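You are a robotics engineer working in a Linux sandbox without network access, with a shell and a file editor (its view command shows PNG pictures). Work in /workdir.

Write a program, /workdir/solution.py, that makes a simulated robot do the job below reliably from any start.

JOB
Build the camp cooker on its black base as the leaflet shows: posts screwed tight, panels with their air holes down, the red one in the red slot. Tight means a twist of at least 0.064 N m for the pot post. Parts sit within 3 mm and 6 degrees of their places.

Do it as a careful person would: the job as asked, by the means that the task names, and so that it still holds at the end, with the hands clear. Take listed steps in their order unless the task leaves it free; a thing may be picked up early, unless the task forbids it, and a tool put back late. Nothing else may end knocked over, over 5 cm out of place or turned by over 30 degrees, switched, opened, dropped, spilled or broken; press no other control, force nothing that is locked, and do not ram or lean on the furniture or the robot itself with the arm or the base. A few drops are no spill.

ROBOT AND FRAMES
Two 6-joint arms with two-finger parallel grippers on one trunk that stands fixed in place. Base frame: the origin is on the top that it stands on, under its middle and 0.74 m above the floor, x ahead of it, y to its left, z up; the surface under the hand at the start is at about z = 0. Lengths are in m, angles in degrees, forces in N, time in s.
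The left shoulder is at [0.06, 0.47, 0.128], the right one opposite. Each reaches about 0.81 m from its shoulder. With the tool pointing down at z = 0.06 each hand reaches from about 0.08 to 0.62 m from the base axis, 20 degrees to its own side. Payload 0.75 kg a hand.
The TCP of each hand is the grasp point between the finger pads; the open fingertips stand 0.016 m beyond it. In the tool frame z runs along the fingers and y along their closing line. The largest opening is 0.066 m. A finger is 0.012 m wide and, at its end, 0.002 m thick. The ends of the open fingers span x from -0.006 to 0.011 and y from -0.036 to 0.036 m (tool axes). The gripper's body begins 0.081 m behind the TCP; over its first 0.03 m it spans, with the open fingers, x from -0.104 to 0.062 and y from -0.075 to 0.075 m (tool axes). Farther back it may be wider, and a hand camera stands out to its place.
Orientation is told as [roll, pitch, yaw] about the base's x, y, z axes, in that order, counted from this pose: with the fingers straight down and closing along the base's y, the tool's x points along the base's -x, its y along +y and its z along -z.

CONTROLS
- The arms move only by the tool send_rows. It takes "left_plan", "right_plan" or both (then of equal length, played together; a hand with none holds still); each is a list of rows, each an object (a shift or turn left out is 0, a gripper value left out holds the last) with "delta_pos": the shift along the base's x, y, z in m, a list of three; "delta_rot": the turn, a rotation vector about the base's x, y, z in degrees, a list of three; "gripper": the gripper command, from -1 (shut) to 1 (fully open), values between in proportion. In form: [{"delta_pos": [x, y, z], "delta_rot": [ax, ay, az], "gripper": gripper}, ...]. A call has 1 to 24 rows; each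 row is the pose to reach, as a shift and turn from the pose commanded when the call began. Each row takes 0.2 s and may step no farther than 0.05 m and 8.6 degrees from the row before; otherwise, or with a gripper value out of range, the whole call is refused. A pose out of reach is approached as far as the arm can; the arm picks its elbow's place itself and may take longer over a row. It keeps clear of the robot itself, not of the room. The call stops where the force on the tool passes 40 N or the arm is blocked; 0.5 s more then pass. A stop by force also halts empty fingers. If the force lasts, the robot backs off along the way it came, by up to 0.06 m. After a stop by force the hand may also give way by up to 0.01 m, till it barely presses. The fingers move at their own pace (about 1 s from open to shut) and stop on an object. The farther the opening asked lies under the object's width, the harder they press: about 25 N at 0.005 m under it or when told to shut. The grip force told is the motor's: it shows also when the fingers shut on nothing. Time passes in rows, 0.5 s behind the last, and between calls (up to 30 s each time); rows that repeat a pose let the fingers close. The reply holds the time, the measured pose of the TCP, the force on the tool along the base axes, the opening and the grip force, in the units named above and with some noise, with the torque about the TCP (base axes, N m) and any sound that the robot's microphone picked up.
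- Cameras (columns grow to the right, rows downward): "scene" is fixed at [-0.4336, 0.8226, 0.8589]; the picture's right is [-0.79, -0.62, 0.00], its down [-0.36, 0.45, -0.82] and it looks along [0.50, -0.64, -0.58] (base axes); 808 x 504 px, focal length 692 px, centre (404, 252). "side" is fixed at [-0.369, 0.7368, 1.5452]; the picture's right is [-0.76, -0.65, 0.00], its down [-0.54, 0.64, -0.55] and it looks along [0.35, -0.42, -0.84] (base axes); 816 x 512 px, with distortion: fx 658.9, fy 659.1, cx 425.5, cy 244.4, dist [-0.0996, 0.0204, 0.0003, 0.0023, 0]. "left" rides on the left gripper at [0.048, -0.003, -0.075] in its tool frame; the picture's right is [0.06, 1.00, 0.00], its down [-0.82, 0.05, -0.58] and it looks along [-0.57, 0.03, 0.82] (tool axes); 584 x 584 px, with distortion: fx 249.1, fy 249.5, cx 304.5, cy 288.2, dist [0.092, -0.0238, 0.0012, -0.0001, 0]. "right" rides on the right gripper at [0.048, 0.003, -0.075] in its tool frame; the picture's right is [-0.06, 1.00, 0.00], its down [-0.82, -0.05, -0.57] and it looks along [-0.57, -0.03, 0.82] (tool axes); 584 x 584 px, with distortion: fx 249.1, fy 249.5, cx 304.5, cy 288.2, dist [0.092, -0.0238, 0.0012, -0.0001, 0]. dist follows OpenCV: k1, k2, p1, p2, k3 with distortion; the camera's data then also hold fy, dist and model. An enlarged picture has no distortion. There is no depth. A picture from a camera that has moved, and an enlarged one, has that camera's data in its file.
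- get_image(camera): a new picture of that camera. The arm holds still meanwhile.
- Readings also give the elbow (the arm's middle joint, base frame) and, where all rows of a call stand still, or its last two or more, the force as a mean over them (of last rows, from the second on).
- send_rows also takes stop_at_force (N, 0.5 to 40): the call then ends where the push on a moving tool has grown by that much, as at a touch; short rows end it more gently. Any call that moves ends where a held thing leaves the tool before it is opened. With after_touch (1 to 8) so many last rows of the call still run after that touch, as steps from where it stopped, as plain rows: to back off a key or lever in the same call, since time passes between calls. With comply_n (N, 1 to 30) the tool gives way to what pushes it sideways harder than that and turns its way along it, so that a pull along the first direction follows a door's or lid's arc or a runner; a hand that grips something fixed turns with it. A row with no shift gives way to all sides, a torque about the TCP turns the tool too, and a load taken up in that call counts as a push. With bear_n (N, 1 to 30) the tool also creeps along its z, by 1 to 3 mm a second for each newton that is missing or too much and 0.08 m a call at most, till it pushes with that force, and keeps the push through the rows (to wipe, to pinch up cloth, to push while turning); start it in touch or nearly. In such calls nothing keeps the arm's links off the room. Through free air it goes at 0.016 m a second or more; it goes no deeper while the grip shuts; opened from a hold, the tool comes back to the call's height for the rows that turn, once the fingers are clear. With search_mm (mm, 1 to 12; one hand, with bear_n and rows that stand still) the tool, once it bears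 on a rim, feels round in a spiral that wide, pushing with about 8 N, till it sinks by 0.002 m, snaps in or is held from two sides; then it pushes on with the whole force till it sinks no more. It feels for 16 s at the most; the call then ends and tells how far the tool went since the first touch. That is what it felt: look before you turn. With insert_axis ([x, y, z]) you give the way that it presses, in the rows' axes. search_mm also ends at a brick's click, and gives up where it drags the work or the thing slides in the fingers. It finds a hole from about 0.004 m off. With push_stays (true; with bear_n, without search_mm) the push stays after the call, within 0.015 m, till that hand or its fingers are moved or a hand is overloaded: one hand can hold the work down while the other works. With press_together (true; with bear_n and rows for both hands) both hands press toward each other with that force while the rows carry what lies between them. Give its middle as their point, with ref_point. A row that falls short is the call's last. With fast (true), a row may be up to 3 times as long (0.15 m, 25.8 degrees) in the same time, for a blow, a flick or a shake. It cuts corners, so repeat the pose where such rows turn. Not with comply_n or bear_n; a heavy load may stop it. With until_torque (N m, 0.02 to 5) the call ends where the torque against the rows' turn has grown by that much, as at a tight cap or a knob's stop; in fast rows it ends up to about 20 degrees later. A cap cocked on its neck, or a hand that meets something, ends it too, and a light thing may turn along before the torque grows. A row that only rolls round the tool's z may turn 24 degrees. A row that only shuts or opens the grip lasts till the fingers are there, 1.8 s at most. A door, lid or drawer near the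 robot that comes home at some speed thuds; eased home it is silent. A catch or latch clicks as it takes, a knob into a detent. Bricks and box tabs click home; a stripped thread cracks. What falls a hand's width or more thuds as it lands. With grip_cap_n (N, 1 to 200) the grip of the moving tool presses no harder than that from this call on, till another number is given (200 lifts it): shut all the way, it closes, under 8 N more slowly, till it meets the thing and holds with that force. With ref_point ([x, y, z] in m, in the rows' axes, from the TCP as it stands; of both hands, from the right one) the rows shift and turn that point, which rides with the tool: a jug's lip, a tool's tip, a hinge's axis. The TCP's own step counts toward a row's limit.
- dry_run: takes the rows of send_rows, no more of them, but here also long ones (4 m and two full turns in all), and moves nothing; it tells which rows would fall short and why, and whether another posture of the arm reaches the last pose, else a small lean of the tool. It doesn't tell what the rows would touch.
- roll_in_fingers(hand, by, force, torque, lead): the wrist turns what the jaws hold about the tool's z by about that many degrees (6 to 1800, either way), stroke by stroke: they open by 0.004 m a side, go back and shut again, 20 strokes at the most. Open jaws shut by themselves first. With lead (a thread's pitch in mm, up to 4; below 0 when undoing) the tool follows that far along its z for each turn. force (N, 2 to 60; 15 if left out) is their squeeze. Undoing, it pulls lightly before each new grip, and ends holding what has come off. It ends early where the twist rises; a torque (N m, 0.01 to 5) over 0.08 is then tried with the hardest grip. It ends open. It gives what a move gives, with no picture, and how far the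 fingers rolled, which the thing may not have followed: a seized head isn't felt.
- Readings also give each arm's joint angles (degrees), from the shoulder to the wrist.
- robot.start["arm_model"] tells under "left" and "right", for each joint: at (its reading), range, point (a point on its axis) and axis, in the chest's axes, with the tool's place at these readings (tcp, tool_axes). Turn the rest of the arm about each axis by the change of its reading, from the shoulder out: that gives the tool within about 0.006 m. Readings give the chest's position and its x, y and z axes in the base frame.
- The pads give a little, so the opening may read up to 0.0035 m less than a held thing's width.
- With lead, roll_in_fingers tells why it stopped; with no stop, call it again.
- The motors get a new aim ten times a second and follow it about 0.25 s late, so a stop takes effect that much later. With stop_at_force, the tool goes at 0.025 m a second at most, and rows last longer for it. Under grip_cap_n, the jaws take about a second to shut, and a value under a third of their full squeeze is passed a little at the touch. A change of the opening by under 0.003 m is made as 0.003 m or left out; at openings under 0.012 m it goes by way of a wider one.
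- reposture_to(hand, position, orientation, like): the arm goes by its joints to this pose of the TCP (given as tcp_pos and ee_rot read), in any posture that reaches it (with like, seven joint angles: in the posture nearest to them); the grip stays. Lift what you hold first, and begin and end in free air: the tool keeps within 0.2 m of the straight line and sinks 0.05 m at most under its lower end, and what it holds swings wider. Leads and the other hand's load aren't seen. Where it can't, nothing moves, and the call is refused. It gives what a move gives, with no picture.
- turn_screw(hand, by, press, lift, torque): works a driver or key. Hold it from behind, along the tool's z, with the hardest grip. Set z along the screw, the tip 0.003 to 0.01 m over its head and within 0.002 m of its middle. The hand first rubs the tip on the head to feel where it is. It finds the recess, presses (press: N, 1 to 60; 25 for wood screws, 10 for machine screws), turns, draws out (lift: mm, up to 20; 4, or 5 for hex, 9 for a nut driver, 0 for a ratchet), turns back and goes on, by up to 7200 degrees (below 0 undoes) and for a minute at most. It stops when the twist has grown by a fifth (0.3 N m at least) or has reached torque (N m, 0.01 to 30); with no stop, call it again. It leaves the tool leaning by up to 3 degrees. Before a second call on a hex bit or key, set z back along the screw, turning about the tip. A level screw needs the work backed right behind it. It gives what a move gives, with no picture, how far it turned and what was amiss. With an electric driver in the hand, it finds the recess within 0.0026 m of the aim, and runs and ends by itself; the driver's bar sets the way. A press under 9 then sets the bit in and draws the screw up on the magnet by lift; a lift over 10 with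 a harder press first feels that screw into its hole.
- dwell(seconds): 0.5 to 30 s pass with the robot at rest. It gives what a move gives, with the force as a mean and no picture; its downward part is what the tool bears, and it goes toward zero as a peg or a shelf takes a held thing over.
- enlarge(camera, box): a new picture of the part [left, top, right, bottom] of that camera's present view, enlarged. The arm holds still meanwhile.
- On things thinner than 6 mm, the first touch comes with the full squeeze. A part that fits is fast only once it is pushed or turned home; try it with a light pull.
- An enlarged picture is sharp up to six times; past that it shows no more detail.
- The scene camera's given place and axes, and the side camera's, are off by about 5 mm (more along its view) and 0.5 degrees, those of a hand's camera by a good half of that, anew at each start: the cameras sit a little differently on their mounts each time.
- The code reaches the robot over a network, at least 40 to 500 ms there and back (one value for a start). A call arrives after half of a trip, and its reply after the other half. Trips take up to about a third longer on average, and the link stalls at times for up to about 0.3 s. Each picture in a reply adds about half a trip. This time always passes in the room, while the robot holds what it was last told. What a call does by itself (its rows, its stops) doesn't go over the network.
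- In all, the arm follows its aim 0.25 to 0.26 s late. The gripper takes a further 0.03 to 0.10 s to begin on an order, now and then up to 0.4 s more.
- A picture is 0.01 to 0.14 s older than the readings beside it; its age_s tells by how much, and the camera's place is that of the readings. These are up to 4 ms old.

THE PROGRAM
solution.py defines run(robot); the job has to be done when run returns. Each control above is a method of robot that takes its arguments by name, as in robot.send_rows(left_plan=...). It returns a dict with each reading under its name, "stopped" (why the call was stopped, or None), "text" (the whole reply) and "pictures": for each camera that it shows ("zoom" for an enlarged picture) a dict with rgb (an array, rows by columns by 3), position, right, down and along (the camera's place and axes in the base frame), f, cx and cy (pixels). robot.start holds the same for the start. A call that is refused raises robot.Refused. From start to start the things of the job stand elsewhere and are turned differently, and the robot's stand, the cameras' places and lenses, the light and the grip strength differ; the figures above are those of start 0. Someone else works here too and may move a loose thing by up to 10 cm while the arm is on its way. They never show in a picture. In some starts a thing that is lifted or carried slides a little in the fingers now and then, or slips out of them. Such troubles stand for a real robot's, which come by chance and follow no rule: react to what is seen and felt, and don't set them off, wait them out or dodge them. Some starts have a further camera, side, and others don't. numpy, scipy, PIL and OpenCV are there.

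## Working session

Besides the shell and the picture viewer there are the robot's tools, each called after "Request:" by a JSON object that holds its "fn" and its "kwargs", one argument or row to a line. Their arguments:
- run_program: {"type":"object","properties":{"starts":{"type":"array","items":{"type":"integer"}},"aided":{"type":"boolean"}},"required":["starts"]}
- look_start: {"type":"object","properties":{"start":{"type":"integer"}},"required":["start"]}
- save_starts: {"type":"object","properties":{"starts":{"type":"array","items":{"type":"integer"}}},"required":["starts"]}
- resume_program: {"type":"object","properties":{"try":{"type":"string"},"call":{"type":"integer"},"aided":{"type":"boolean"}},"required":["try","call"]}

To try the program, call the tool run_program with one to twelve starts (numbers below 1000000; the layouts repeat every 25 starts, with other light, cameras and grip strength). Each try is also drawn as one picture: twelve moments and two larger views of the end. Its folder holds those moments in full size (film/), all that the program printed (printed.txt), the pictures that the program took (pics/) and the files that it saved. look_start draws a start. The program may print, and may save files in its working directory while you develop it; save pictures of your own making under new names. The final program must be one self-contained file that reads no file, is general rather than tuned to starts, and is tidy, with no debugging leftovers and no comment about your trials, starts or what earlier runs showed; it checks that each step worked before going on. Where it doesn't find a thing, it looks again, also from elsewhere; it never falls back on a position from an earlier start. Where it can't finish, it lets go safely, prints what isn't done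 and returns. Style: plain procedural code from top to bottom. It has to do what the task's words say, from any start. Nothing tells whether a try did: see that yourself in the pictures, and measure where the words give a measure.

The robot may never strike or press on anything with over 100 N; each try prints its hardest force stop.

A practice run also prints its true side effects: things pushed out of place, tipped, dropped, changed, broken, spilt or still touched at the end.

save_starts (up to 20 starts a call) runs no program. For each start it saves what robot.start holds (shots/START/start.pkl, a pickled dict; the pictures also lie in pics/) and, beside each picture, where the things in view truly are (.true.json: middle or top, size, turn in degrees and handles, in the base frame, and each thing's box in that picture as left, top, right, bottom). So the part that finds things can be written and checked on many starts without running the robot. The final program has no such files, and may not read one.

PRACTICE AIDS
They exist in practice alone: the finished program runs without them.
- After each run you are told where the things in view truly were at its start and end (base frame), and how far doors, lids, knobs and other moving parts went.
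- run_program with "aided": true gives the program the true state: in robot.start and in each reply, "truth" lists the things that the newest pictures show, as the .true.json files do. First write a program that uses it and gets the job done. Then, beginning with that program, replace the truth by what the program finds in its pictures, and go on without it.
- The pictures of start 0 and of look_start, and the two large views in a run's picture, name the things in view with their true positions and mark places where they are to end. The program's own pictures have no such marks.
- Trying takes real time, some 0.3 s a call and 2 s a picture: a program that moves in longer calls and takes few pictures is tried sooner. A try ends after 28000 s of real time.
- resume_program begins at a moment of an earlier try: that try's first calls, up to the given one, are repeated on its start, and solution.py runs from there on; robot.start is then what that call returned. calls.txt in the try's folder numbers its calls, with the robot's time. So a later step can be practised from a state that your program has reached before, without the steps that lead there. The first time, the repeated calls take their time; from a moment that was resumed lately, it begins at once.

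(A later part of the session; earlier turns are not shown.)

```bash
cd /workdir && cat src/30_see.py src/parts.py
```

```text
# ---------------------------------------------------------------- shapes
# An edge sample is a row: point (3), direction (3), and which side is brighter (+1, -1, or 0 for either).


def line(start, end, count, bright=0):
    start, end = np.array(start, float), np.array(end, float)
    points = start + (end - start) * ((np.arange(count) + 0.5) / count)[:, None]
    return np.c_[points, np.tile(unit(end - start), (count, 1)), np.full(count, bright)]


def circle(radius, z, count, centre=(0, 0), bright=0):
    a = 2 * np.pi * (np.arange(count) + 0.5) / count
    return np.c_[centre[0] + radius * np.cos(a), centre[1] + radius * np.sin(a), np.full(count, z),
                 -np.sin(a), np.cos(a), np.zeros(count), np.full(count, bright)]


def moved(pose, edges):
    return np.c_[apply(pose, edges[:, :3]), edges[:, 3:6] @ pose[:3, :3].T, edges[:, 6]]


def flanks(low, high, eye, count):
    """The two outline lines of a cone, given by (radius, z) at its ends, as seen from the eye."""
    radius_at_eye = low[0] + (high[0] - low[0]) * (eye[2] - low[1]) / (high[1] - low[1])
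    cosine = radius_at_eye / (np.hypot(eye[0], eye[1]) + 1e-9)
    if abs(cosine) >= 0.97:
        return np.zeros((0, 7))
    angles = bearing(eye) + np.array([1, -1]) * np.arccos(cosine)
    return np.concatenate([line(*[(r * np.cos(a), r * np.sin(a), z) for r, z in (low, high)], count) for a in angles])


def behind_hull(planes, points, eye):
    """Which points a convex solid hides from the eye."""
    height, rate = points @ planes[:, :3].T + planes[:, 3], (eye - points) @ planes[:, :3].T
    crossing = -height / np.where(np.abs(rate) < 1e-12, 1e-12, rate)
    enters = np.where(rate < 0, crossing, 0).max(1)
    leaves = np.where(rate >= 0, crossing, 1).min(1)
    return np.maximum(enters, 0.004) < leaves


def behind_lathe(profile, points, eye):
    """Which points a surface of revolution, given as (radius, z) corners, hides from the eye."""
    ray = eye - points
    hidden = np.zeros(len(points), bool)
    for (r0, z0), (r1, z1) in zip(profile[:-1], profile[1:]):
        if abs(z1 - z0) < 1e-9:
            t = (z0 - points[:, 2]) / (ray[:, 2] + 1e-12)
            radius = norm(points[:, :2] + t[:, None] * ray[:, :2], axis=1)
            hidden |= (t > 0.004) & (t < 1) & (radius > min(r0, r1)) & (radius < max(r0, r1))
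            continue
        slope = (r1 - r0) / (z1 - z0)
        radius, growth = r0 + slope * (points[:, 2] - z0), slope * ray[:, 2]
        a = (ray[:, :2] ** 2).sum(1) - growth ** 2 + 1e-15
        b = (points[:, :2] * ray[:, :2]).sum(1) - radius * growth
        square = b * b - a * ((points[:, :2] ** 2).sum(1) - radius ** 2)
        for side in (1, -1):
            t = (-b + side * np.sqrt(np.abs(square))) / a
            z = points[:, 2] + t * ray[:, 2]
            hidden |= (square > 1e-13) & (t > 0.004) & (t < 1) & (z > min(z0, z1)) & (z < max(z0, z1))
    return hidden


def shape(name, edges, profile=(), cones=(), hulls=(), handle=()):
    """A thing's marked edges, the cones and the round handle whose outlines show, and the solids that hide what lies behind."""
    return SimpleNamespace(name=name, edges=np.concatenate(edges), profile=np.array(profile) * MM, cones=np.array(cones) * MM,
                           hulls=[np.unique(ConvexHull(h).equations.round(7), axis=0) for h in hulls], handle=np.array(handle) * MM)


def hidden_by(thing, pose, points, eye):
    points, eye = apply(inv(pose), points), apply(inv(pose), eye)
    hidden = behind_lathe(thing.profile, points, eye)
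    for planes in thing.hulls:
        hidden |= behind_hull(planes, points, eye)
    return hidden


def own_edges(thing, eye):
    """The edge samples of a thing that show from an eye given in the thing's frame."""
    outline = [flanks(low, high, eye, max(3, int((high[1] - low[1]) / 0.003))) for low, high in thing.cones]
    for a, b in zip(thing.handle, thing.handle[1:]):
        aside = 0.003 * unit(np.cross(b - a, eye - a))
        outline += [line(a + aside, b + aside, 4), line(a - aside, b - aside, 4)]
    edges = np.concatenate([thing.edges] + outline)
    return edges[~hidden_by(thing, np.eye(4), edges[:, :3], eye)]


def finger_shape(side):
    """One finger, its pad at y = 0."""
    def at(*corners):
        return np.array(corners) * [MM, side * MM, MM]
    edges = [line(*at((7.5, 0.22, 16.63), (-1.0, 0.18, 16.59)), 10, -side),
             line(*at((8.29, 3.12, 16), (17.0, 21.3, -26.7)), 15, side),
             line(*at((-1.54, 0.18, 16.59), (-25.16, 6.82, -47.8)), 18, -side)]
    wedge = at((10.5, 0.6, 17.2), (-2.2, 0.6, 17.2), (10.5, 4, 17.2), (-2.2, 4, 17.2),
               (26, 5.5, -45), (-29, 6, -55), (22, 30, -42), (-29, 30, -55))
    root = at((29, 5.5, -45), (29, 38, -45), (36, 6, -56), (36, 38, -56), (-29, 6, -50), (-29, 38, -50),
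              (25, 6, -80), (25, 60, -80), (-29, 6, -80), (-29, 60, -80))
    return shape("finger", edges, hulls=[wedge, root])


def base_shape():
    """The base, its red slot toward -x: the bright tops of the slots, the pan's seat and the studs."""
    edges = [circle(0.03400, 0.0149, 48, bright=-1), circle(0.03685, 0.0149, 48, bright=1)]
    for k in range(6):
        slot = [line((x, -0.037, 0.022), (x, 0.037, 0.022), 14, bright)
                for x, bright in ((0.07234, -1), (0.07463, 1), (0.08139, -1), (0.08362, 1))]
        if k != 3:
            slot += [line((0.074, side * y, 0.022), (0.083, side * y, 0.022), 3, side * bright)
                     for y, bright in ((0.04057, 1), (0.04186, -1)) for side in (1, -1)]
        edges.append(moved(spin(k * 60 * DEG), np.concatenate(slot)))
    edges += [circle(0.002, 0.019, 8, spin(k * 120 * DEG)[:2, 0] * STUD_RADIUS, 1) for k in range(3)]
    return shape("base", edges)


STUD_RADIUS = 0.047
SLOT_RADIUS = 0.078
PLATE = 0.010
FINGERS = {side: finger_shape(side) for side in (1, -1)}
BASE = base_shape()

#PARTS

# ---------------------------------------------------------------- seeing


def pixels(view, points):
    """Picture coordinates of points given in the camera's frame."""
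    depth = np.maximum(points[..., 2], 1e-3)
    x, y = points[..., 0] / depth, points[..., 1] / depth
    if view.dist is not None:
        k1, k2, p1, p2, k3 = view.dist
        r = np.minimum(x * x + y * y, 3.0)
        grow = 1 + r * (k1 + r * (k2 + r * k3))
        x, y = x * grow + 2 * p1 * x * y + p2 * (r + 2 * x * x), y * grow + p1 * (r + 2 * y * y) + 2 * p2 * x * y
    return np.stack([view.fx * x + view.cx, view.fy * y + view.cy], -1)


def in_picture(view, spots, margin=4):
    return np.all((spots > margin) & (spots < np.array(view.image.shape[1::-1]) - 1 - margin), axis=-1)


def sample(image, spots, border=cv2.BORDER_CONSTANT):
    spots = np.clip(spots, -9999, 9999).astype(np.float32)
    return cv2.remap(image, spots[..., 0], spots[..., 1], cv2.INTER_LINEAR, borderMode=border)


def redness(view, points):
    colour = np.median(sample(view.image, pixels(view, apply(inv(view.camera), points))[None])[0], 0)
    return (colour[0] - colour[1]) / (colour[0] + 20)


def make_view(arm, picture):
    exact = solve_joints(arm, reported_camera(picture) @ inv(arm.mount), arm.joints, nominal=True)
    arm.joints = arm.joints if exact is None else exact
    view = SimpleNamespace(
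        arm=arm, joints=arm.joints.copy(), opening=arm.opening, slopes={},
        image=cv2.GaussianBlur(picture["rgb"].astype(np.float32), (0, 0), 0.7), dist=picture.get("dist"),
        fx=picture["f"], fy=picture.get("fy", picture["f"]), cx=picture["cx"] - 0.5, cy=picture["cy"] - 0.5)
    place_view(view)
    return view


def place_view(view):
    view.tool = true_tool(view.arm, view.joints)
    view.camera = view.tool @ true_mount(view.arm)


def look(arm, points=None, margin=12):
    """A picture from the hand's camera, enlarged round the points if they are given."""
    if points is not None:
        points = apply(inv(true_tool(arm) @ true_mount(arm)), points)
        spots = pixels(arm.lens, points)
        size = arm.lens.image.shape[0]
        low, high = np.clip(spots.min(0) - margin, 0, size), np.clip(spots.max(0) + margin, 0, size)
        half = max((high - low).max() / 2, size / 11, arm.lens.fx * 0.048 / norm(points.mean(0)))
        if half < 0.45 * size:
            centre = np.clip((low + high) / 2, half, size - half)
            box = np.r_[centre - half, centre + half].tolist()
            return make_view(arm, cell.robot.enlarge(camera=arm.hand, box=box)["pictures"]["zoom"])
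    return make_view(arm, cell.robot.get_image(camera=arm.hand)["pictures"][arm.hand])


def in_the_way(view, points, thing, pose):
    """Which world points on a thing at this pose are hidden by the fingers or by the other parts."""
    others = [(FINGERS[side], view.tool @ shift(y=side * view.opening / 2)) for side in (1, -1)]
    for part in cell.parts:
        place = pose_of(part)
        if place is not None and (part.thing is not thing or norm(place[:3, 3] - pose[:3, 3]) > 0.025):
            others.append((part.thing, place))
    hidden = np.zeros(len(points), bool)
    for other, place in others:
        hidden |= hidden_by(other, place, points, view.camera[:3, 3])
    return hidden


def pose_of(part):
    """A part's pose in the world, whether it lies loose, is held or sits on the base; None if it is not known."""
    if part.pose is None or part.carrier is None:
        return part.pose
    return (cell.base if part.carrier == "base" else true_tool(getattr(cell, part.carrier))) @ part.pose


def floor_under(point):
    return MAT + PLATE * (norm((point - cell.base[:3, 3])[:2]) < 0.095)


def showing(view, thing, pose):
    """The edge samples of a thing at this pose that the view should show."""
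    edges = own_edges(thing, apply(inv(pose), view.camera[:3, 3]))
    points = apply(pose, edges[:, :3])
    seen = in_picture(view, pixels(view, apply(inv(view.camera), points)))
    if thing.name != "finger":
        seen &= ~in_the_way(view, points, thing, pose)
    if thing.name.endswith("panel") and tilt_of(pose) < 30 * DEG:
        seen &= points[:, 2] > floor_under(pose[:3, 3]) + 0.013
    return edges[seen]


def edge_spots(view, poses, edges):
    """Places and normals in the picture of edge samples, for one pose or a stack of poses."""
    to_camera = inv(view.camera) @ poses
    axes = np.swapaxes(to_camera[..., :3, :3], -1, -2)
    points = edges[:, :3] @ axes + to_camera[..., None, :3, 3]
    spots = pixels(view, points)
    along = unit(pixels(view, points + 1e-4 * edges[:, 3:6] @ axes) - spots)
    return spots, np.stack([along[..., 1], -along[..., 0]], -1)


def nearest_edges(view, spots, normals, bright, reach):
    """How far along each normal the picture has an edge; NaN where it has none."""
    steps = np.arange(-reach - 1, reach + 1.01, 0.5)
    across = spots[:, None] + steps[:, None] * normals[:, None]
    along = (normals[:, ::-1] * [-1.5, 1.5])[:, None]
    profile = sum(sample(view.image, across + k * along, cv2.BORDER_REPLICATE) for k in (-1, 0, 1)) / 3
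    change, steps = profile[:, 2:] - profile[:, :-2], steps[1:-1]
    strength = np.sqrt((change ** 2).mean(2)) * (bright[:, None] * change.mean(2) >= 0)
    before, here, after = strength[:, :-2], strength[:, 1:-1], strength[:, 2:]
    merit = ((here >= after) & (here > before) & (here > 2.5)) * np.sqrt(here) * np.exp(-1.4 * (steps[1:-1] / reach) ** 2)
    best = np.arange(len(spots)), merit.argmax(1)
    refined = 0.25 * (before[best] - after[best]) / np.minimum(before[best] - 2 * here[best] + after[best], -1e-6)
    return np.where(merit[best] > 0, steps[1:-1][best[1]] + refined, np.nan)


def fit_pose(views, thing, pose, doubt, reaches=(8, 5, 3, 2), prior=None, pivot=np.eye(4)):
    """Draws a thing's edges onto those in the views. doubt is the spread round the prior, in the pivot's axes."""
    anchor, back = (pose if prior is None else prior) @ pivot, inv(pivot)
    x, information = untwist(inv(anchor) @ pose @ pivot), np.diag(doubt ** -2.0)
    misses, expected = np.zeros(0), 0
    for reach in reaches:
        pose, matches, expected = anchor @ twist(x) @ back, [], 0
        for view in views:
            edges = showing(view, thing, pose)
            expected += len(edges)
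            if len(edges):
                spots, normals = edge_spots(view, pose, edges)
                offsets = nearest_edges(view, spots, normals, edges[:, 6], reach)
                found = np.isfinite(offsets)
                matches.append((view, edges[found, :3], (spots + offsets[:, None] * normals)[found], normals[found]))
        if sum(len(match[1]) for match in matches) < 6:
            return SimpleNamespace(pose=pose, share=0.0, count=0, covariance=np.diag(doubt ** 2))

        def errors(y):
            trial = anchor @ twist(y) @ back
            return np.concatenate([((pixels(view, apply(inv(view.camera) @ trial, points)) - goals) * normals).sum(1)
                                   for view, points, goals, normals in matches])
        misses, slopes = jacobian(errors, x)
        step = np.zeros(6)
        for scale in np.geomspace(reach, max(0.5, reach / 6), 6):
            weights = 1 / (1 + ((misses + slopes @ step) / scale) ** 2) ** 2
            information = slopes.T @ (slopes * weights[:, None]) + np.diag(doubt ** -2.0)
            step = -np.linalg.solve(information, slopes.T @ (weights * misses) + x / doubt ** 2)
        x, misses = x + step, misses + slopes @ step
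    count = int((np.abs(misses) < 0.6 * reaches[-1]).sum())
    return SimpleNamespace(pose=anchor @ twist(x) @ back, share=count / expected, count=count, covariance=inv(information))


def slope_map(view, blur):
    """Per pixel, the colour slope of the channel that changes most, levelled off toward length one."""
    if blur not in view.slopes:
        image = cv2.GaussianBlur(view.image, (0, 0), blur)
        dx, dy = cv2.Sobel(image, cv2.CV_32F, 1, 0) * blur / 8, cv2.Sobel(image, cv2.CV_32F, 0, 1) * blur / 8
        channel = (dx * dx + dy * dy).argmax(2)[..., None]
        slope = np.dstack([np.take_along_axis(d, channel, 2) for d in (dx, dy)])
        view.slopes[blur] = slope / (norm(slope, axis=2, keepdims=True) + 5)
    return view.slopes[blur]


def agreement(view, poses, edges, blur):
    """For each of a stack of poses, how well the picture's slopes cross the edges (0 to 1)."""
    spots, normals = edge_spots(view, poses, edges)
    slopes = sample(slope_map(view, blur), spots)
    crossing = (slopes * normals).sum(-1)
    either = np.abs(crossing) - np.abs((slopes * normals[..., ::-1] * [1, -1]).sum(-1))
    return np.where(edges[:, 6] == 0, either, crossing * edges[:, 6]).mean(-1)


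def search_pose(views, thing, pose, span, blur=1.5, tries=2000, pivot=np.eye(4)):
    """The pose within the span, in the pivot's axes, whose edges agree best with the views."""
    shown = [(view, showing(view, thing, pose)) for view in views]
    shown = [(view, moved(inv(pivot), edges[::len(edges) // 130 + 1])) for view, edges in shown if len(edges)]
    trials = np.r_[np.zeros((1, 6)), dice.uniform(-1, 1, (tries, 6)) * span]
    for scatter in (0.2, 0.12, 0.07, 0.04, 0.02, 0.0):
        poses = np.tile(np.eye(4), (len(trials), 1, 1))
        poses[:, :3, :3], poses[:, :3, 3] = Rotation.from_rotvec(trials[:, 3:]).as_matrix(), trials[:, :3]
        merit = sum((len(edges) * agreement(view, pose @ pivot @ poses, edges, blur) for view, edges in shown),
                    np.zeros(len(trials)))
        best = trials[np.argsort(-merit, kind="stable")[:15]]
        trials = np.r_[best, np.repeat(best, 30, 0) + dice.normal(size=(450, 6)) * span * scatter]
    return pose @ pivot @ twist(best[0]) @ inv(pivot)



def lathe(name, circles, profile, cones, handle=()):
    """A round part from its marked circles, its cross-section and the cones that show an outline, in millimetres."""
    edges = [circle(r * MM, z * MM, int(12 + r)) for r, z in circles]
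    return shape(name, edges, profile, cones, handle=handle)


def ring_shape():
    edges, tabs = [circle(0.056, 0.0038, 60), circle(0.028, 0.0038, 40)], []
    for k in range(3):
        edges.append(circle(0.0037, 0.0038, 14, spin(k * 120 * DEG)[:2, 0] * STUD_RADIUS))
        tab = [line((x, -0.01, 0.022), (x, 0.01, 0.022), 6) for x in (0.0505, 0.0531)]
        tab += [line((x, y, 0.005), (x, y, 0.021), 4) for x in (0.0505, 0.0531) for y in (-0.01, 0.01)]
        place = spin((60 + k * 120) * DEG)
        edges.append(moved(place, np.concatenate(tab)))
        tabs.append(apply(place, [(x, y, z) for x in (0.0506, 0.053) for y in (-0.0099, 0.0099) for z in (0, 0.0219)]))
    return shape("ring", edges, [(28.1, 3.7), (55.9, 3.7)], hulls=tabs)


def panel_shape(name, height):
    """A panel in its xz plane. Seen edge-on it is placed by the short edges across its corners, so these weigh much."""
    outline = np.array([(-38, 0, 0), (-38, 0, height - 5), (-33, 0, height), (33, 0, height), (38, 0, height - 5), (38, 0, 0)]) * MM
    half = np.array([0, MM, 0])
    edges = [line(a + side * half, b + side * half, count)
             for a, b, count in zip(outline, outline[1:], (8, 2, 14, 2, 8)) for side in (1, -1)]
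    edges += [line(corner - 0.6 * half, corner + 0.6 * half, 8) for corner in outline]
    core = (outline - [0, 0, height * MM / 2]) * 0.997 + [0, 0, height * MM / 2]
    return shape(name, edges, hulls=[np.r_[core - 0.9 * half, core + 0.9 * half]])


POST = lathe("post", [(7.45, 0), (7.45, 11), (7.27, 70), (1.8, 83)],
             [(0, 0), (7.35, 0), (7.35, 69.5), (7.17, 69.9), (2.9, 69.9), (2.9, 80), (1.7, 82.9), (0, 82.9)],
             [((7.45, 0), (7.45, 69.5)), ((3, 70), (3, 80))])
PAN = lathe("pan", [(33.6, 2.4), (33.6, 16), (32.3, 16), (32.3, 2.4)],
            [(0, 2.3), (33.5, 2.3), (33.5, 15.9), (32.4, 15.9), (32.4, 2.3)], [((33.6, 2.4), (33.6, 16))])
STOVE = lathe("stove", [(29.2, 5.5), (29.2, 25.3), (23.5, 43.8), (19.1, 39)],
              [(0, 0), (25, 0), (29.1, 5.5), (29.1, 25.3), (28, 31), (22, 41), (22.5, 43.5), (21.9, 43.5), (19.4, 38.9), (0, 38.9)],
              [((29.2, 5.5), (29.2, 25.3))])
COVER = lathe("cover", [(18.5, 1.9), (6, 1.9), (5.35, 17)],
              [(0, 0), (18.4, 0), (18.4, 1.8), (5.9, 1.8), (5.9, 16), (0, 16)], [((6, 1.9), (6, 16))])
RING = ring_shape()
TALL_PANEL = panel_shape("tall panel", 85)
RED_PANEL = panel_shape("red panel", 45)
POT = lathe("pot", [(41, 1), (41, 70), (39.5, 70), (39.5, 2)],
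            [(0, 1.9), (40.9, 0.9), (40.9, 69.9), (39.6, 69.9), (39.6, 1.9)], [((41, 1), (41, 70))],
            [(-43, 0, 58.5), (-53, 0, 59), (-61, 0, 55), (-66, 0, 47), (-66.5, 0, 38)])
LID = lathe("lid", [(43, 10), (8.5, 13.5), (7.8, 30)],
            [(0, 0), (38, 0), (38, 8), (42.9, 8), (42.9, 9.9), (8.4, 13.4), (8.4, 29), (0, 29)], [((8.5, 13.5), (8.5, 29))])
```

```bash
cd /workdir && cat src/40_cal.py src/50_plan.py src/55_find.py
```

```text
# ---------------------------------------------------------------- calibration


def recalibrate(arm):
    """Fits the arm's unknowns to its sightings of the base and of its own fingers; the first arm also places the base."""
    def base_at(x):
        return cell.base @ shift(*x[24:26]) @ spin(x[26]) if len(x) > 24 else cell.base

    def errors(x):
        mount, base = true_mount(arm, x[:24]), base_at(x)
        parts = [x[:24] / arm.doubt, untwist(inv(arm.mount_seen.pose) @ arm.mount @ inv(mount)) @ arm.mount_seen.weight]
        for seen in arm.sightings:
            camera = true_tool(arm, seen.joints, x[:24], seen.torques) @ mount
            miss = untwist(inv(seen.base) @ inv(camera) @ base) @ seen.weight
            parts.append(miss / (1 + miss @ miss / 60) ** 0.25 if len(arm.sightings) > 4 else miss)
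        return np.concatenate(parts)
    x = np.r_[arm.unknowns, np.zeros(3 if arm.sightings and not cell.anchored else 0)]
    for _ in range(15):
        values, slopes = jacobian(errors, x)
        step = np.linalg.lstsq(slopes, values, rcond=None)[0]
        x = x - step
        if np.abs(step).max() < 1e-4:
            break
    arm.unknowns, cell.base = x[:24], base_at(x)


def weight_of(fit, floor):
    return np.linalg.cholesky(inv(fit.covariance + np.diag(floor ** 2)))


def calibrate_mount(arm):
    """Finds how the camera sits on the hand from the fingers at two openings."""
    views = []
    for width in (0.03, WIDEST):
        set_opening(arm, width)
        set_opening(arm, width)
        view = look(arm, apply(true_tool(arm), [(0, y, z) for y in (-0.04, 0.04) for z in (-0.015, 0.03)]))
        view.camera = arm.mount
        edges = [moved(shift(y=side * width / 2), FINGERS[side].edges) for side in (1, -1)]
        views.append((view, shape("finger", edges)))
    pose, doubt = np.eye(4), spread(3, 0.25)
    for view, fingers in views:
        if view is views[0][0]:
            pose = search_pose([view], fingers, pose, spread(8, 6, 9, 0, 0, 0), blur=3)
        fit = fit_pose([view], fingers, pose, doubt, prior=np.eye(4))
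        pose = fit.pose
        if fit.share > 0.6:
            arm.mount_seen = SimpleNamespace(pose=fit.pose, weight=weight_of(fit, spread(0.15, 0.02)))
    if arm.mount_seen is None:
        raise Trouble("the %s camera does not show its fingers" % arm.hand)
    recalibrate(arm)


def top_view(view, centre, z, half, step=MM):
    """The picture as it would look from straight above on the plane at height z; rows run along x."""
    offsets = np.arange(-half, half + step / 2, step)
    x, y = np.meshgrid(centre[0] + offsets, centre[1] + offsets, indexing="ij")
    points = np.stack([x, y, np.full_like(x, z)], -1)
    return sample(view.image, pixels(view, apply(inv(view.camera), points))), points


def find_base(view):
    """The base anywhere under the camera, as this view's uncalibrated place has it; None if it is not there."""
    image, points = top_view(view, view.tool[:2, 3], MAT + 0.02, 0.3)
    ridges = cv2.morphologyEx(image.max(2), cv2.MORPH_TOPHAT, np.ones((7, 7), np.uint8))
    ridges = cv2.GaussianBlur(ridges / (ridges + 25), (0, 0), 1.5)
    candidates = []
    for angle in np.arange(-30, 30, 3) * DEG:
        pattern = np.zeros((201, 201), np.float32)
        marks = np.round(apply(spin(angle), BASE.edges[:, :3]) / MM).astype(int) + 100
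        pattern[marks[:, 0], marks[:, 1]] = 1
        match = cv2.matchTemplate(ridges, cv2.GaussianBlur(pattern, (0, 0), 2.5), cv2.TM_CCOEFF)
        _, merit, _, (column, row) = cv2.minMaxLoc(match)
        candidates.append((merit, angle, row + 100, column + 100))
    _, angle, row, column = max(candidates)
    pose = shift(*points[row, column, :2], MAT) @ spin(angle)
    pose = search_pose([view], BASE, pose, spread(8, 8, 16, 8, 8, 4), tries=6000)
    slot = line((-SLOT_RADIUS, -0.03, 0.02), (-SLOT_RADIUS, 0.03, 0.02), 20)[:, :3]
    reds = [redness(view, apply(pose @ spin(k * 60 * DEG), slot)) for k in range(6)]
    pose = pose @ spin(np.argmax(reds) * 60 * DEG)
    fit = fit_pose([view], BASE, pose, spread(10, 4), reaches=(4, 3, 2, 2))
    return fit if fit.share > 0.6 and fit.count > 150 and max(reds) > 0.25 else None


def note_sighting(view, fit):
    arm = view.arm
    arm.sightings.append(SimpleNamespace(joints=view.joints, torques=weight_torques(arm, view.joints),
                                         base=inv(view.camera) @ fit.pose, weight=weight_of(fit, spread(0.12, 0.04))))
    recalibrate(arm)
    place_view(view)


def base_outline():
    return apply(cell.base, circle(0.092, 0.02, 12)[:, :3])


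def viewpoint(target, heading, distance, lean=0.0, bank=0.0):
    """A hand pose from which the target shows in the middle of the picture's free half."""
    pose = hand_pose((0, 0, 0), heading, lean, bank)
    return shift(*(target - apply(pose, [0.048 - 0.1 * distance, 0, distance - 0.075]))) @ pose


def within_reach(arm, pose, pivot, elbow=32):
    """The pose, swung about the pivot toward the shoulder or away from it as little as the arm needs."""
    axis = np.cross([0, 0, 1], unit((pivot - arm.shoulder) * [1, 1, 0]))
    for angle in sorted(range(-50, 31, 2), key=abs):
        swung = shift(*pivot) @ frame(turn(axis * angle * DEG)) @ shift(*-pivot) @ pose
        if posture(arm, swung, elbow) is not None:
            return swung
    raise Trouble("the %s hand cannot reach %s" % (arm.hand, pivot.round(3)))


def locate_base(arm):
    """Looks for the base from above, and sets the world frame by it if that is not yet done."""
    side = np.sign(arm.shoulder[1])
    first = np.array([0.33, 0.0, MAT]) if cell.base is None else cell.base[:3, 3]
    for offset in ((0, 0), (0.03, 0.08 * side), (-0.06, 0), (0.06, 0), (0, -0.08 * side), (0, 0.18 * side)):
        target = first + np.r_[offset, 0]
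        travel(arm, within_reach(arm, viewpoint(target, bearing(target - arm.shoulder), 0.32), target))
        view = look(arm)
        fit = find_base(view)
        if fit is not None:
            if cell.base is None:
                middle = apply(fit.pose, [0, 0, 0.02])
                cell.base = shift(middle[0], middle[1], MAT) @ spin(bearing(fit.pose[:3, 0]))
            return note_sighting(view, fit)
    raise Trouble("the base was not found")


def calibrate_arm(arm):
    """Sights the base from several postures to learn where the hand really is."""
    if cell.anchored:
        arm.doubt[:6] = spread(15, 15, 4, 0.8, 0.8, 1.5)
    calibrate_mount(arm)
    locate_base(arm)
    side = np.sign(arm.shoulder[1])
    for heading, distance, lean, bank in ((0, 0.2, 10, 0), (60, 0.22, 0, 10), (120, 0.24, 0, 15), (30, 0.32, 40, 0),
                                          (-30, 0.3, 40, 0), (-60, 0.22, 5, -10), (-120, 0.24, 0, -15)):
        centre = apply(cell.base, [0, 0, 0.02])
        pose = viewpoint(centre, bearing(centre - arm.shoulder) + side * heading * DEG, distance, lean * DEG, side * bank * DEG)
        travel(arm, within_reach(arm, pose, centre))
        view = look(arm, base_outline(), margin=25 if len(arm.sightings) < 4 else 8)
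        guess = search_pose([view], BASE, cell.base, spread(14, 14, 10, 3, 3, 3) / len(arm.sightings) ** 0.5, blur=2, tries=4000)
        fit = fit_pose([view], BASE, guess, spread(10, 4), reaches=(5, 3, 2, 2))
        if fit.share > 0.6:
            note_sighting(view, fit)
    if len(arm.sightings) < 5:
        raise Trouble("the %s camera saw too little of the base" % arm.hand)
    cell.anchored = True


# ---------------------------------------------------------------- grips


def pinch(point, heading=0.0, lean=0.0):
    """The tool's pose that has the middle of its pads on the point (millimetres, degrees)."""
    return hand_pose(np.array(point) * MM, heading * DEG, lean * DEG) @ shift(*-PAD)


def handling(thing, turns, grips, footprint, width, clear, entry, slack=4.0, squeeze=200):
    """How a kind of part is handled; lengths are in millimetres.

    turns: in how many turns about its axis it looks the same. grips: (tool pose, cost) in its frame.
    footprint: upright bars (end, end, radius, top) that enclose it. width, clear: the opening that holds it and the one
    that passes round it. entry: how far above its seat it first meets it. slack: how far beside its seat it may be let go.
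    """
    vars(thing).update(turns=turns, grips=grips, width=width * MM, clear=clear * MM, entry=entry * MM, slack=slack * MM,
                       squeeze=squeeze, top=footprint[0][3] * MM, height=max(bar[3] for bar in footprint) * MM,
                       footprint=[(np.r_[a, top] * MM, np.r_[b, top] * MM, r * MM) for a, b, r, top in footprint])


def disc(radius, top):
    return (0, 0), (0, 0), radius, top


def leaning(z, leans, offsets=(0,)):
    return [(pinch((x, 0, z), 0, lean), 0.06 * abs(lean) + 0.1 * abs(x)) for lean in leans for x in offsets]


def wall_grips(radius, z, azimuths, leans):
    return [(spin(azimuth * DEG) @ pinch((radius, 0, z), heading, lean), 0.08 * abs(lean))
            for azimuth in azimuths for heading in (90, -90) for lean in leans]


TABS = [(*apply(spin(k * DEG), [(52, -9, 0), (52, 9, 0)])[:, :2], 1.5, 22) for k in (60, 180, 300)]
handling(POST, 24, leaning(56, (0, 10, 16, 22, 30)), [disc(7.5, 70), disc(3, 83)], width=14.5, clear=36, entry=5.5)
handling(PAN, 72, wall_grips(33, 11.5, [0], (-5, 0, 5)), [disc(34, 16)], width=1.3, clear=18, entry=4.5, slack=2.2)
handling(STOVE, 24, leaning(23, (-18, -12, 0, 12, 18)), [disc(29.5, 44)], width=58, clear=66, entry=14, slack=1.5, squeeze=12)
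handling(COVER, 24, leaning(11, (0, 10, 20)), [disc(18.5, 2), disc(6, 17)], width=12, clear=26, entry=5, slack=1.8)
handling(RING, 3, wall_grips(51.8, 13.5, [60], (-12, 0, 12)), [disc(56, 4)] + TABS, width=2.6, clear=18, entry=13.5)
handling(TALL_PANEL, 2, leaning(77, range(-30, 31, 10)), [((-37, 0), (37, 0), 1.2, 85)], width=2, clear=22, entry=12)
handling(RED_PANEL, 2, leaning(40, (0, 10, 20, 30), (0, -10, -20)), [((-37, 0), (37, 0), 1.2, 45)], width=2, clear=18, entry=8)
handling(POT, 1, wall_grips(40.3, 58, range(-120, 121, 30), (-12, 0, 12)), [disc(41, 70), ((-41, 0), (-67, 0), 3, 62)],
         width=1.5, clear=20, entry=19, slack=1.4)
handling(LID, 24, leaning(23, (0, 15, 25, 35)), [disc(43, 12), disc(8.5, 30)], width=17, clear=36, entry=8)
BASE.footprint = [(np.array([0, 0, 0.011]), np.array([0, 0, 0.011]), 0.1)] + [
    (*apply(spin(k * 60 * DEG), [(SLOT_RADIUS, -0.037, 0.022), (SLOT_RADIUS, 0.037, 0.022)]), 0.006) for k in range(6)]


def hand_points(opening):
    """Points all over the fingers, the gripper's body and its camera, in the tool's frame."""
    levels = np.array([(16.6, -1.5, 9, 2), (0, -7, 12, 8), (-20, -15, 17, 19), (-40, -23, 22, 27), (-48, -26, 30, 28),
                       (-60, -29, 33, 29)]) * MM
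    points = []
    for z in np.linspace(levels[-1, 0], levels[0, 0], 14):
        low, high, thick = (np.interp(-z, -levels[:, 0], levels[:, k]) for k in (1, 2, 3))
        points += [(x, side * (opening / 2 + y), z) for x in np.linspace(low, high, 7) for y in np.linspace(0, thick, 4)
                   for side in (1, -1)]
    body = [(x, y, z) for x in np.linspace(-0.104, 0.08, 8) for y in np.linspace(-0.075, 0.075, 6) for z in (-0.081, -0.14)]
    camera = [(0.048 + x, y, -0.072) for x in (-0.015, 0, 0.015) for y in (-0.018, 0, 0.018)]
    return np.array(points + body + camera)


def obstacles(but=None):
    """The upright bars that enclose the known parts, the held one and this one left out."""
    placed = [(part.thing, pose_of(part)) for part in cell.parts
              if part is not but and part.pose is not None and part.carrier in (None, "base")]
    placed.append((BASE, cell.base))
    return [(apply(pose, a), apply(pose, b), r) for thing, pose in placed for a, b, r in thing.footprint]


def clearances(points, bars):
    """How near the points come to the robot's trunk and to each bar."""
    rooms = [norm(points[:, :2], axis=1).min() - TRUNK]
    for a, b, radius in bars:
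        along, offsets = (b - a)[:2], points[:, :2] - a[:2]
        offsets = offsets - np.clip(offsets @ along / (along @ along + 1e-12), 0, 1)[:, None] * along
        rooms.append(np.maximum(np.hypot(*offsets.T) - radius, points[:, 2] - max(a[2], b[2])).min())
    return np.array(rooms)


def awkwardness(arm, tool, points, bars):
    """A cost of working at this pose: a stretched arm, little room, a far-turned wrist."""
    wrist = apply(tool, [0, 0, -0.2]) + [0, 0, 0.035] - arm.shoulder
    stretch = max(0.0, norm(wrist) - 0.572) / 0.01
    if stretch > 3.5:
        return np.inf
    crowding = np.exp(np.minimum(-clearances(apply(tool, points), bars) / 0.004, 4)).sum()
    return stretch ** 2 + 12 * crowding + abs(wrap(bearing(-tool[:3, 0]) - bearing(wrist))) / np.pi


def best_turn(arm, thing, pose, grip, points, bars):
    """Among the turns in which the thing looks the same, the pose that suits the grip best, and its cost."""
    bars = [bar for bar in bars if norm((bar[0] - pose[:3, 3])[:2]) < 0.16 + bar[2]]
    poses = [pose @ spin(2 * np.pi * k / thing.turns) for k in range(thing.turns)]
    costs = [awkwardness(arm, option @ grip, points, bars) for option in poses]
    for k in np.argsort(costs)[:12]:
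        if costs[k] < np.inf and all(posture(arm, shift(z=z) @ poses[k] @ grip) is not None for z in (0, 0.035)):
            return poses[k], costs[k]
    return pose, np.inf


def plan_move(part, seat, arms):
    """The arm and grip that take the part from where it is to the seat (base frame), or None."""
    thing, bars, plans = part.thing, obstacles(but=part), []
    taking, leaving = hand_points(thing.clear), hand_points(min(thing.width + 0.008, WIDEST))
    for arm in arms:
        for grip, cost in thing.grips:
            start, first = best_turn(arm, thing, pose_of(part), grip, taking, bars)
            if first < np.inf:
                end, second = best_turn(arm, thing, cell.base @ seat, grip, leaving, bars)
                plans.append(SimpleNamespace(arm=arm, grip=grip, start=start, seat=inv(cell.base) @ end, cost=cost + first + second))
    return min((plan for plan in plans if plan.cost < np.inf), key=lambda plan: plan.cost, default=None)


def plan_wedge(part, seat):
    """The arm and the grip, by the fingertips and a little askew, for the top of a panel that stands in its slot."""
    bars, points, plans = obstacles(but=part), hand_points(part.thing.clear), []
    for lean, bank, x in itertools.product(range(-30, 31, 10), range(-16, 17, 8), (0, -20)):
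        grip = hand_pose((x * MM, 0, part.thing.top - 0.002), 6 * DEG, lean * DEG, bank * DEG) @ shift(*-PAD)
        for arm in cell.arms:
            pose, cost = best_turn(arm, part.thing, cell.base @ seat, grip, points, bars)
            cost += 0.06 * abs(lean) + 0.4 * abs(bank) + 0.1 * abs(x)
            plans.append(SimpleNamespace(arm=arm, grip=grip, seat=inv(cell.base) @ pose, cost=cost))
    if min(plan.cost for plan in plans) == np.inf:
        raise Trouble("no hand can reach the %s in its slot" % part.thing.name)
    return min(plans, key=lambda plan: plan.cost)


def aloft(arm, tool):
    """The pose raised till the hand and what it holds pass over everything."""
    points = [apply(part.pose, part.thing.edges[:, :3] * [1, 1, 0]) for part in cell.parts if part.carrier == arm.hand]
    points = apply(tool, np.concatenate(points + [[(0, 0, TIP)]]))
    lowest = points[points[:, 2].argmin()]
    tops = [max(a[2], b[2]) for a, b, _ in obstacles()] if cell.base is not None else []
    rise = max(0.0, max(tops + [MAT + TALL_PANEL.height]) + 0.02 - lowest[2])
    raised = shift(z=rise) @ tool
    return raised if posture(arm, raised) is not None else within_reach(arm, raised, lowest + [0, 0, rise], elbow=22)


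def carry(arm, goal):
    """Goes up, across and down to the goal."""
    here = true_tool(arm)
    if norm(gap(here, goal)[:2]) < 0.015 and norm(gap(here, goal)[3:]) < 20 * DEG:
        return travel(arm, goal)
    stops = [stop for stop, end in ((aloft(arm, here), here), (aloft(arm, goal), goal)) if stop[2, 3] > end[2, 3] + 0.003]
    travel(arm, *stops, goal)


def park(arm):
    side = np.sign(arm.shoulder[1])
    carry(arm, hand_pose((0.30, 0.36 * side, 0.22), -side * 30 * DEG))


def take_turn(arm):
    """Gets the other arm out of this one's way."""
    for other in cell.arms:
        if other is not arm and true_tool(other)[1, 3] * np.sign(other.shoulder[1]) < 0.3:
            park(other)


# ---------------------------------------------------------------- finding the parts

BENCH = (0.08, 0.5), (-0.47, 0.52)


def panel_sketch(panel, bright, half):
    """A panel from afar: its top edge shines as a broad stripe."""
    edges = [line((-0.033, side * half, panel.top), (0.033, side * half, panel.top), 20, -side * bright) for side in (1, -1)]
    edges += [line((x, 0, 0.014), (x, 0, panel.top - 0.005), 10) for x in (-0.038, 0.038)]
    return shape(panel.name, edges)


SKETCHES = {"tall panel": panel_sketch(TALL_PANEL, 1, 0.003), "red panel": panel_sketch(RED_PANEL, 0, 0.002)}


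def nearest_views(views, point, count):
    """The views that have the point in their picture, the nearest first."""
    views = [view for view in views if in_picture(view, pixels(view, apply(inv(view.camera), point)), -30)]
    return sorted(views, key=lambda view: norm(view.camera[:3, 3] - point))[:count]


def scan(views, thing, centre, reach):
    """Upright poses within reach of the centre at which the views show edges like the thing's, the best first."""
    sketch, side, found = SKETCHES.get(thing.name, thing), 0.048, []
    grid = np.array([(x, y, 0) for x in np.arange(0, side, 0.004) for y in np.arange(0, side, 0.004)])
    for corner in [(x, y, MAT) for x in np.arange(*BENCH[0], side) for y in np.arange(*BENCH[1], side)]:
        middle = corner + grid.mean(0)
        near = nearest_views(views, middle, 4) if norm((middle - centre)[:2]) < reach else []
        for yaw in np.arange(0, 180, 10) * DEG if thing.turns == 2 else [0.0]:
            poses, merit = np.tile(spin(yaw), (len(grid), 1, 1)), np.zeros(len(grid))
            poses[:, :3, 3] = corner + grid
            for view in near:
                edges = own_edges(sketch, apply(spin(-yaw), view.camera[:3, 3] - middle))
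                merit += np.maximum(agreement(view, poses, edges[::len(edges) // 40 + 1], 1.6), 0) ** 2
            found += [(merit[k], poses[k]) for k in np.argsort(-merit)[:4] if merit[k] > 0]
    return [pose for _, pose in sorted(found, key=lambda entry: -entry[0])]


def likeness(views, thing, pose):
    """How well the views bear the pose out, from 0 to 1."""
    if thing.turns == 2:
        top_edge = apply(pose, line((-0.03, 0, thing.top - 0.002), (0.03, 0, thing.top - 0.002), 15)[:, :3])
        if (max(redness(view, top_edge) for view in views) > 0.4) != (thing is RED_PANEL):
            return 0.0
    shown = [(view, showing(view, thing, pose)) for view in views]
    total = sum(len(edges) * agreement(view, pose[None], edges, 0.8)[0] for view, edges in shown if len(edges))
    return total / (sum(len(edges) for _, edges in shown) + 15)


def examine(views, thing, pose):
    """Works a rough pose out fully. Gives its likeness and the pose."""
    views, pivot = nearest_views(views, pose[:3, 3], 3), shift(z=thing.top)
    if not views:
        return 0.0, pose
    span = spread(18, 5, 3, 7, 2, 7) if thing.turns == 2 else spread(7, 7, 9, *[7 if thing.top > 0.04 else 16] * 2, 0)
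    pose = search_pose(views, thing, pose, span, 1.3, 3000, pivot)
    if thing.turns in (1, 3):
        turned = [pose @ spin(yaw) for yaw in np.arange(0, 360 / thing.turns, 3) * DEG]
        pose = max(turned, key=lambda option: likeness(views, thing, option))
    pose = fit_pose(views, thing, pose, loose_doubt(thing), (3, 2, 2), pivot=pivot).pose
    return likeness(views, thing, pose), pose


def loose_doubt(thing):
    return spread(4, 4, 3, 4, 4, 4 if thing.turns < 6 else 0.01)


def is_free(thing, pose):
    """Whether a thing at this pose would stand clear of the base and of the parts already known."""
    a, b, radius = thing.footprint[0]
    return clearances(apply(pose, np.linspace(a, b, 5)) * [1, 1, 0], obstacles()).min() > max(radius - 0.012, 0.008)


def find(views, thing, centre=np.zeros(3), reach=1.0):
    """Gives poses to the missing parts of one kind, as far as the views show them."""
    missing = [part for part in cell.parts if part.thing is thing and part.pose is None]
    rough, examined = scan(views, thing, centre, reach) if missing else [], {}
    for part in missing:
        chosen = []
        for k, pose in enumerate(rough):
            if len(chosen) < 6 and all(norm(pose[:2, 3] - rough[j][:2, 3]) > 0.025 for j in chosen) and is_free(thing, pose):
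                chosen.append(k)
        examined.update({k: examine(views, thing, rough[k]) for k in chosen if k not in examined})
        merit, pose = max((entry for entry in examined.values() if is_free(thing, entry[1])), key=lambda entry: entry[0], default=(0, None))
        if merit < (0.3 if thing is POST or thing.turns == 2 else 0.38):
            return
        if thing.turns == 2:
            top = apply(pose, [0, 0, thing.top])
            pose = shift(top[0], top[1], MAT) @ spin(bearing(pose[:3, 0]))
        part.pose, part.carrier = pose, None


def look_down(arm, spot, swing=0.0):
    """A wide picture of the mat round the spot."""
    target = np.r_[spot[:2], MAT]
    carry(arm, within_reach(arm, viewpoint(target, bearing(target - arm.shoulder) + swing, 0.32, -10 * DEG), target))
    return look(arm)


def survey(arm, swing=0.0):
    """Pictures of this arm's half of the mat."""
    side = np.sign(arm.shoulder[1])
    take_turn(arm)
    set_opening(arm, WIDEST)
    return [look_down(arm, (x, y * side), swing) for x, y in ((0.2, 0.08), (0.36, 0.15), (0.36, 0.34), (0.19, 0.34))]


def look_for(part, spot):
    """Looks for a part round the spot where it was last, then all over the mat from new sides."""
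    part.pose, part.carrier = None, None
    if spot is not None:
        arm = min(cell.arms, key=lambda arm: norm(arm.shoulder - spot))
        take_turn(arm)
        set_opening(arm, WIDEST)
        find([look_down(arm, spot, swing * DEG) for swing in (-40, 40)], part.thing, spot, 0.17)
    for swing in (25, -25):
        if part.pose is None:
            find([view for arm in cell.arms for view in survey(arm, swing * DEG)], part.thing)
    if part.pose is None:
        raise Trouble("the %s was not found" % part.thing.name)
```

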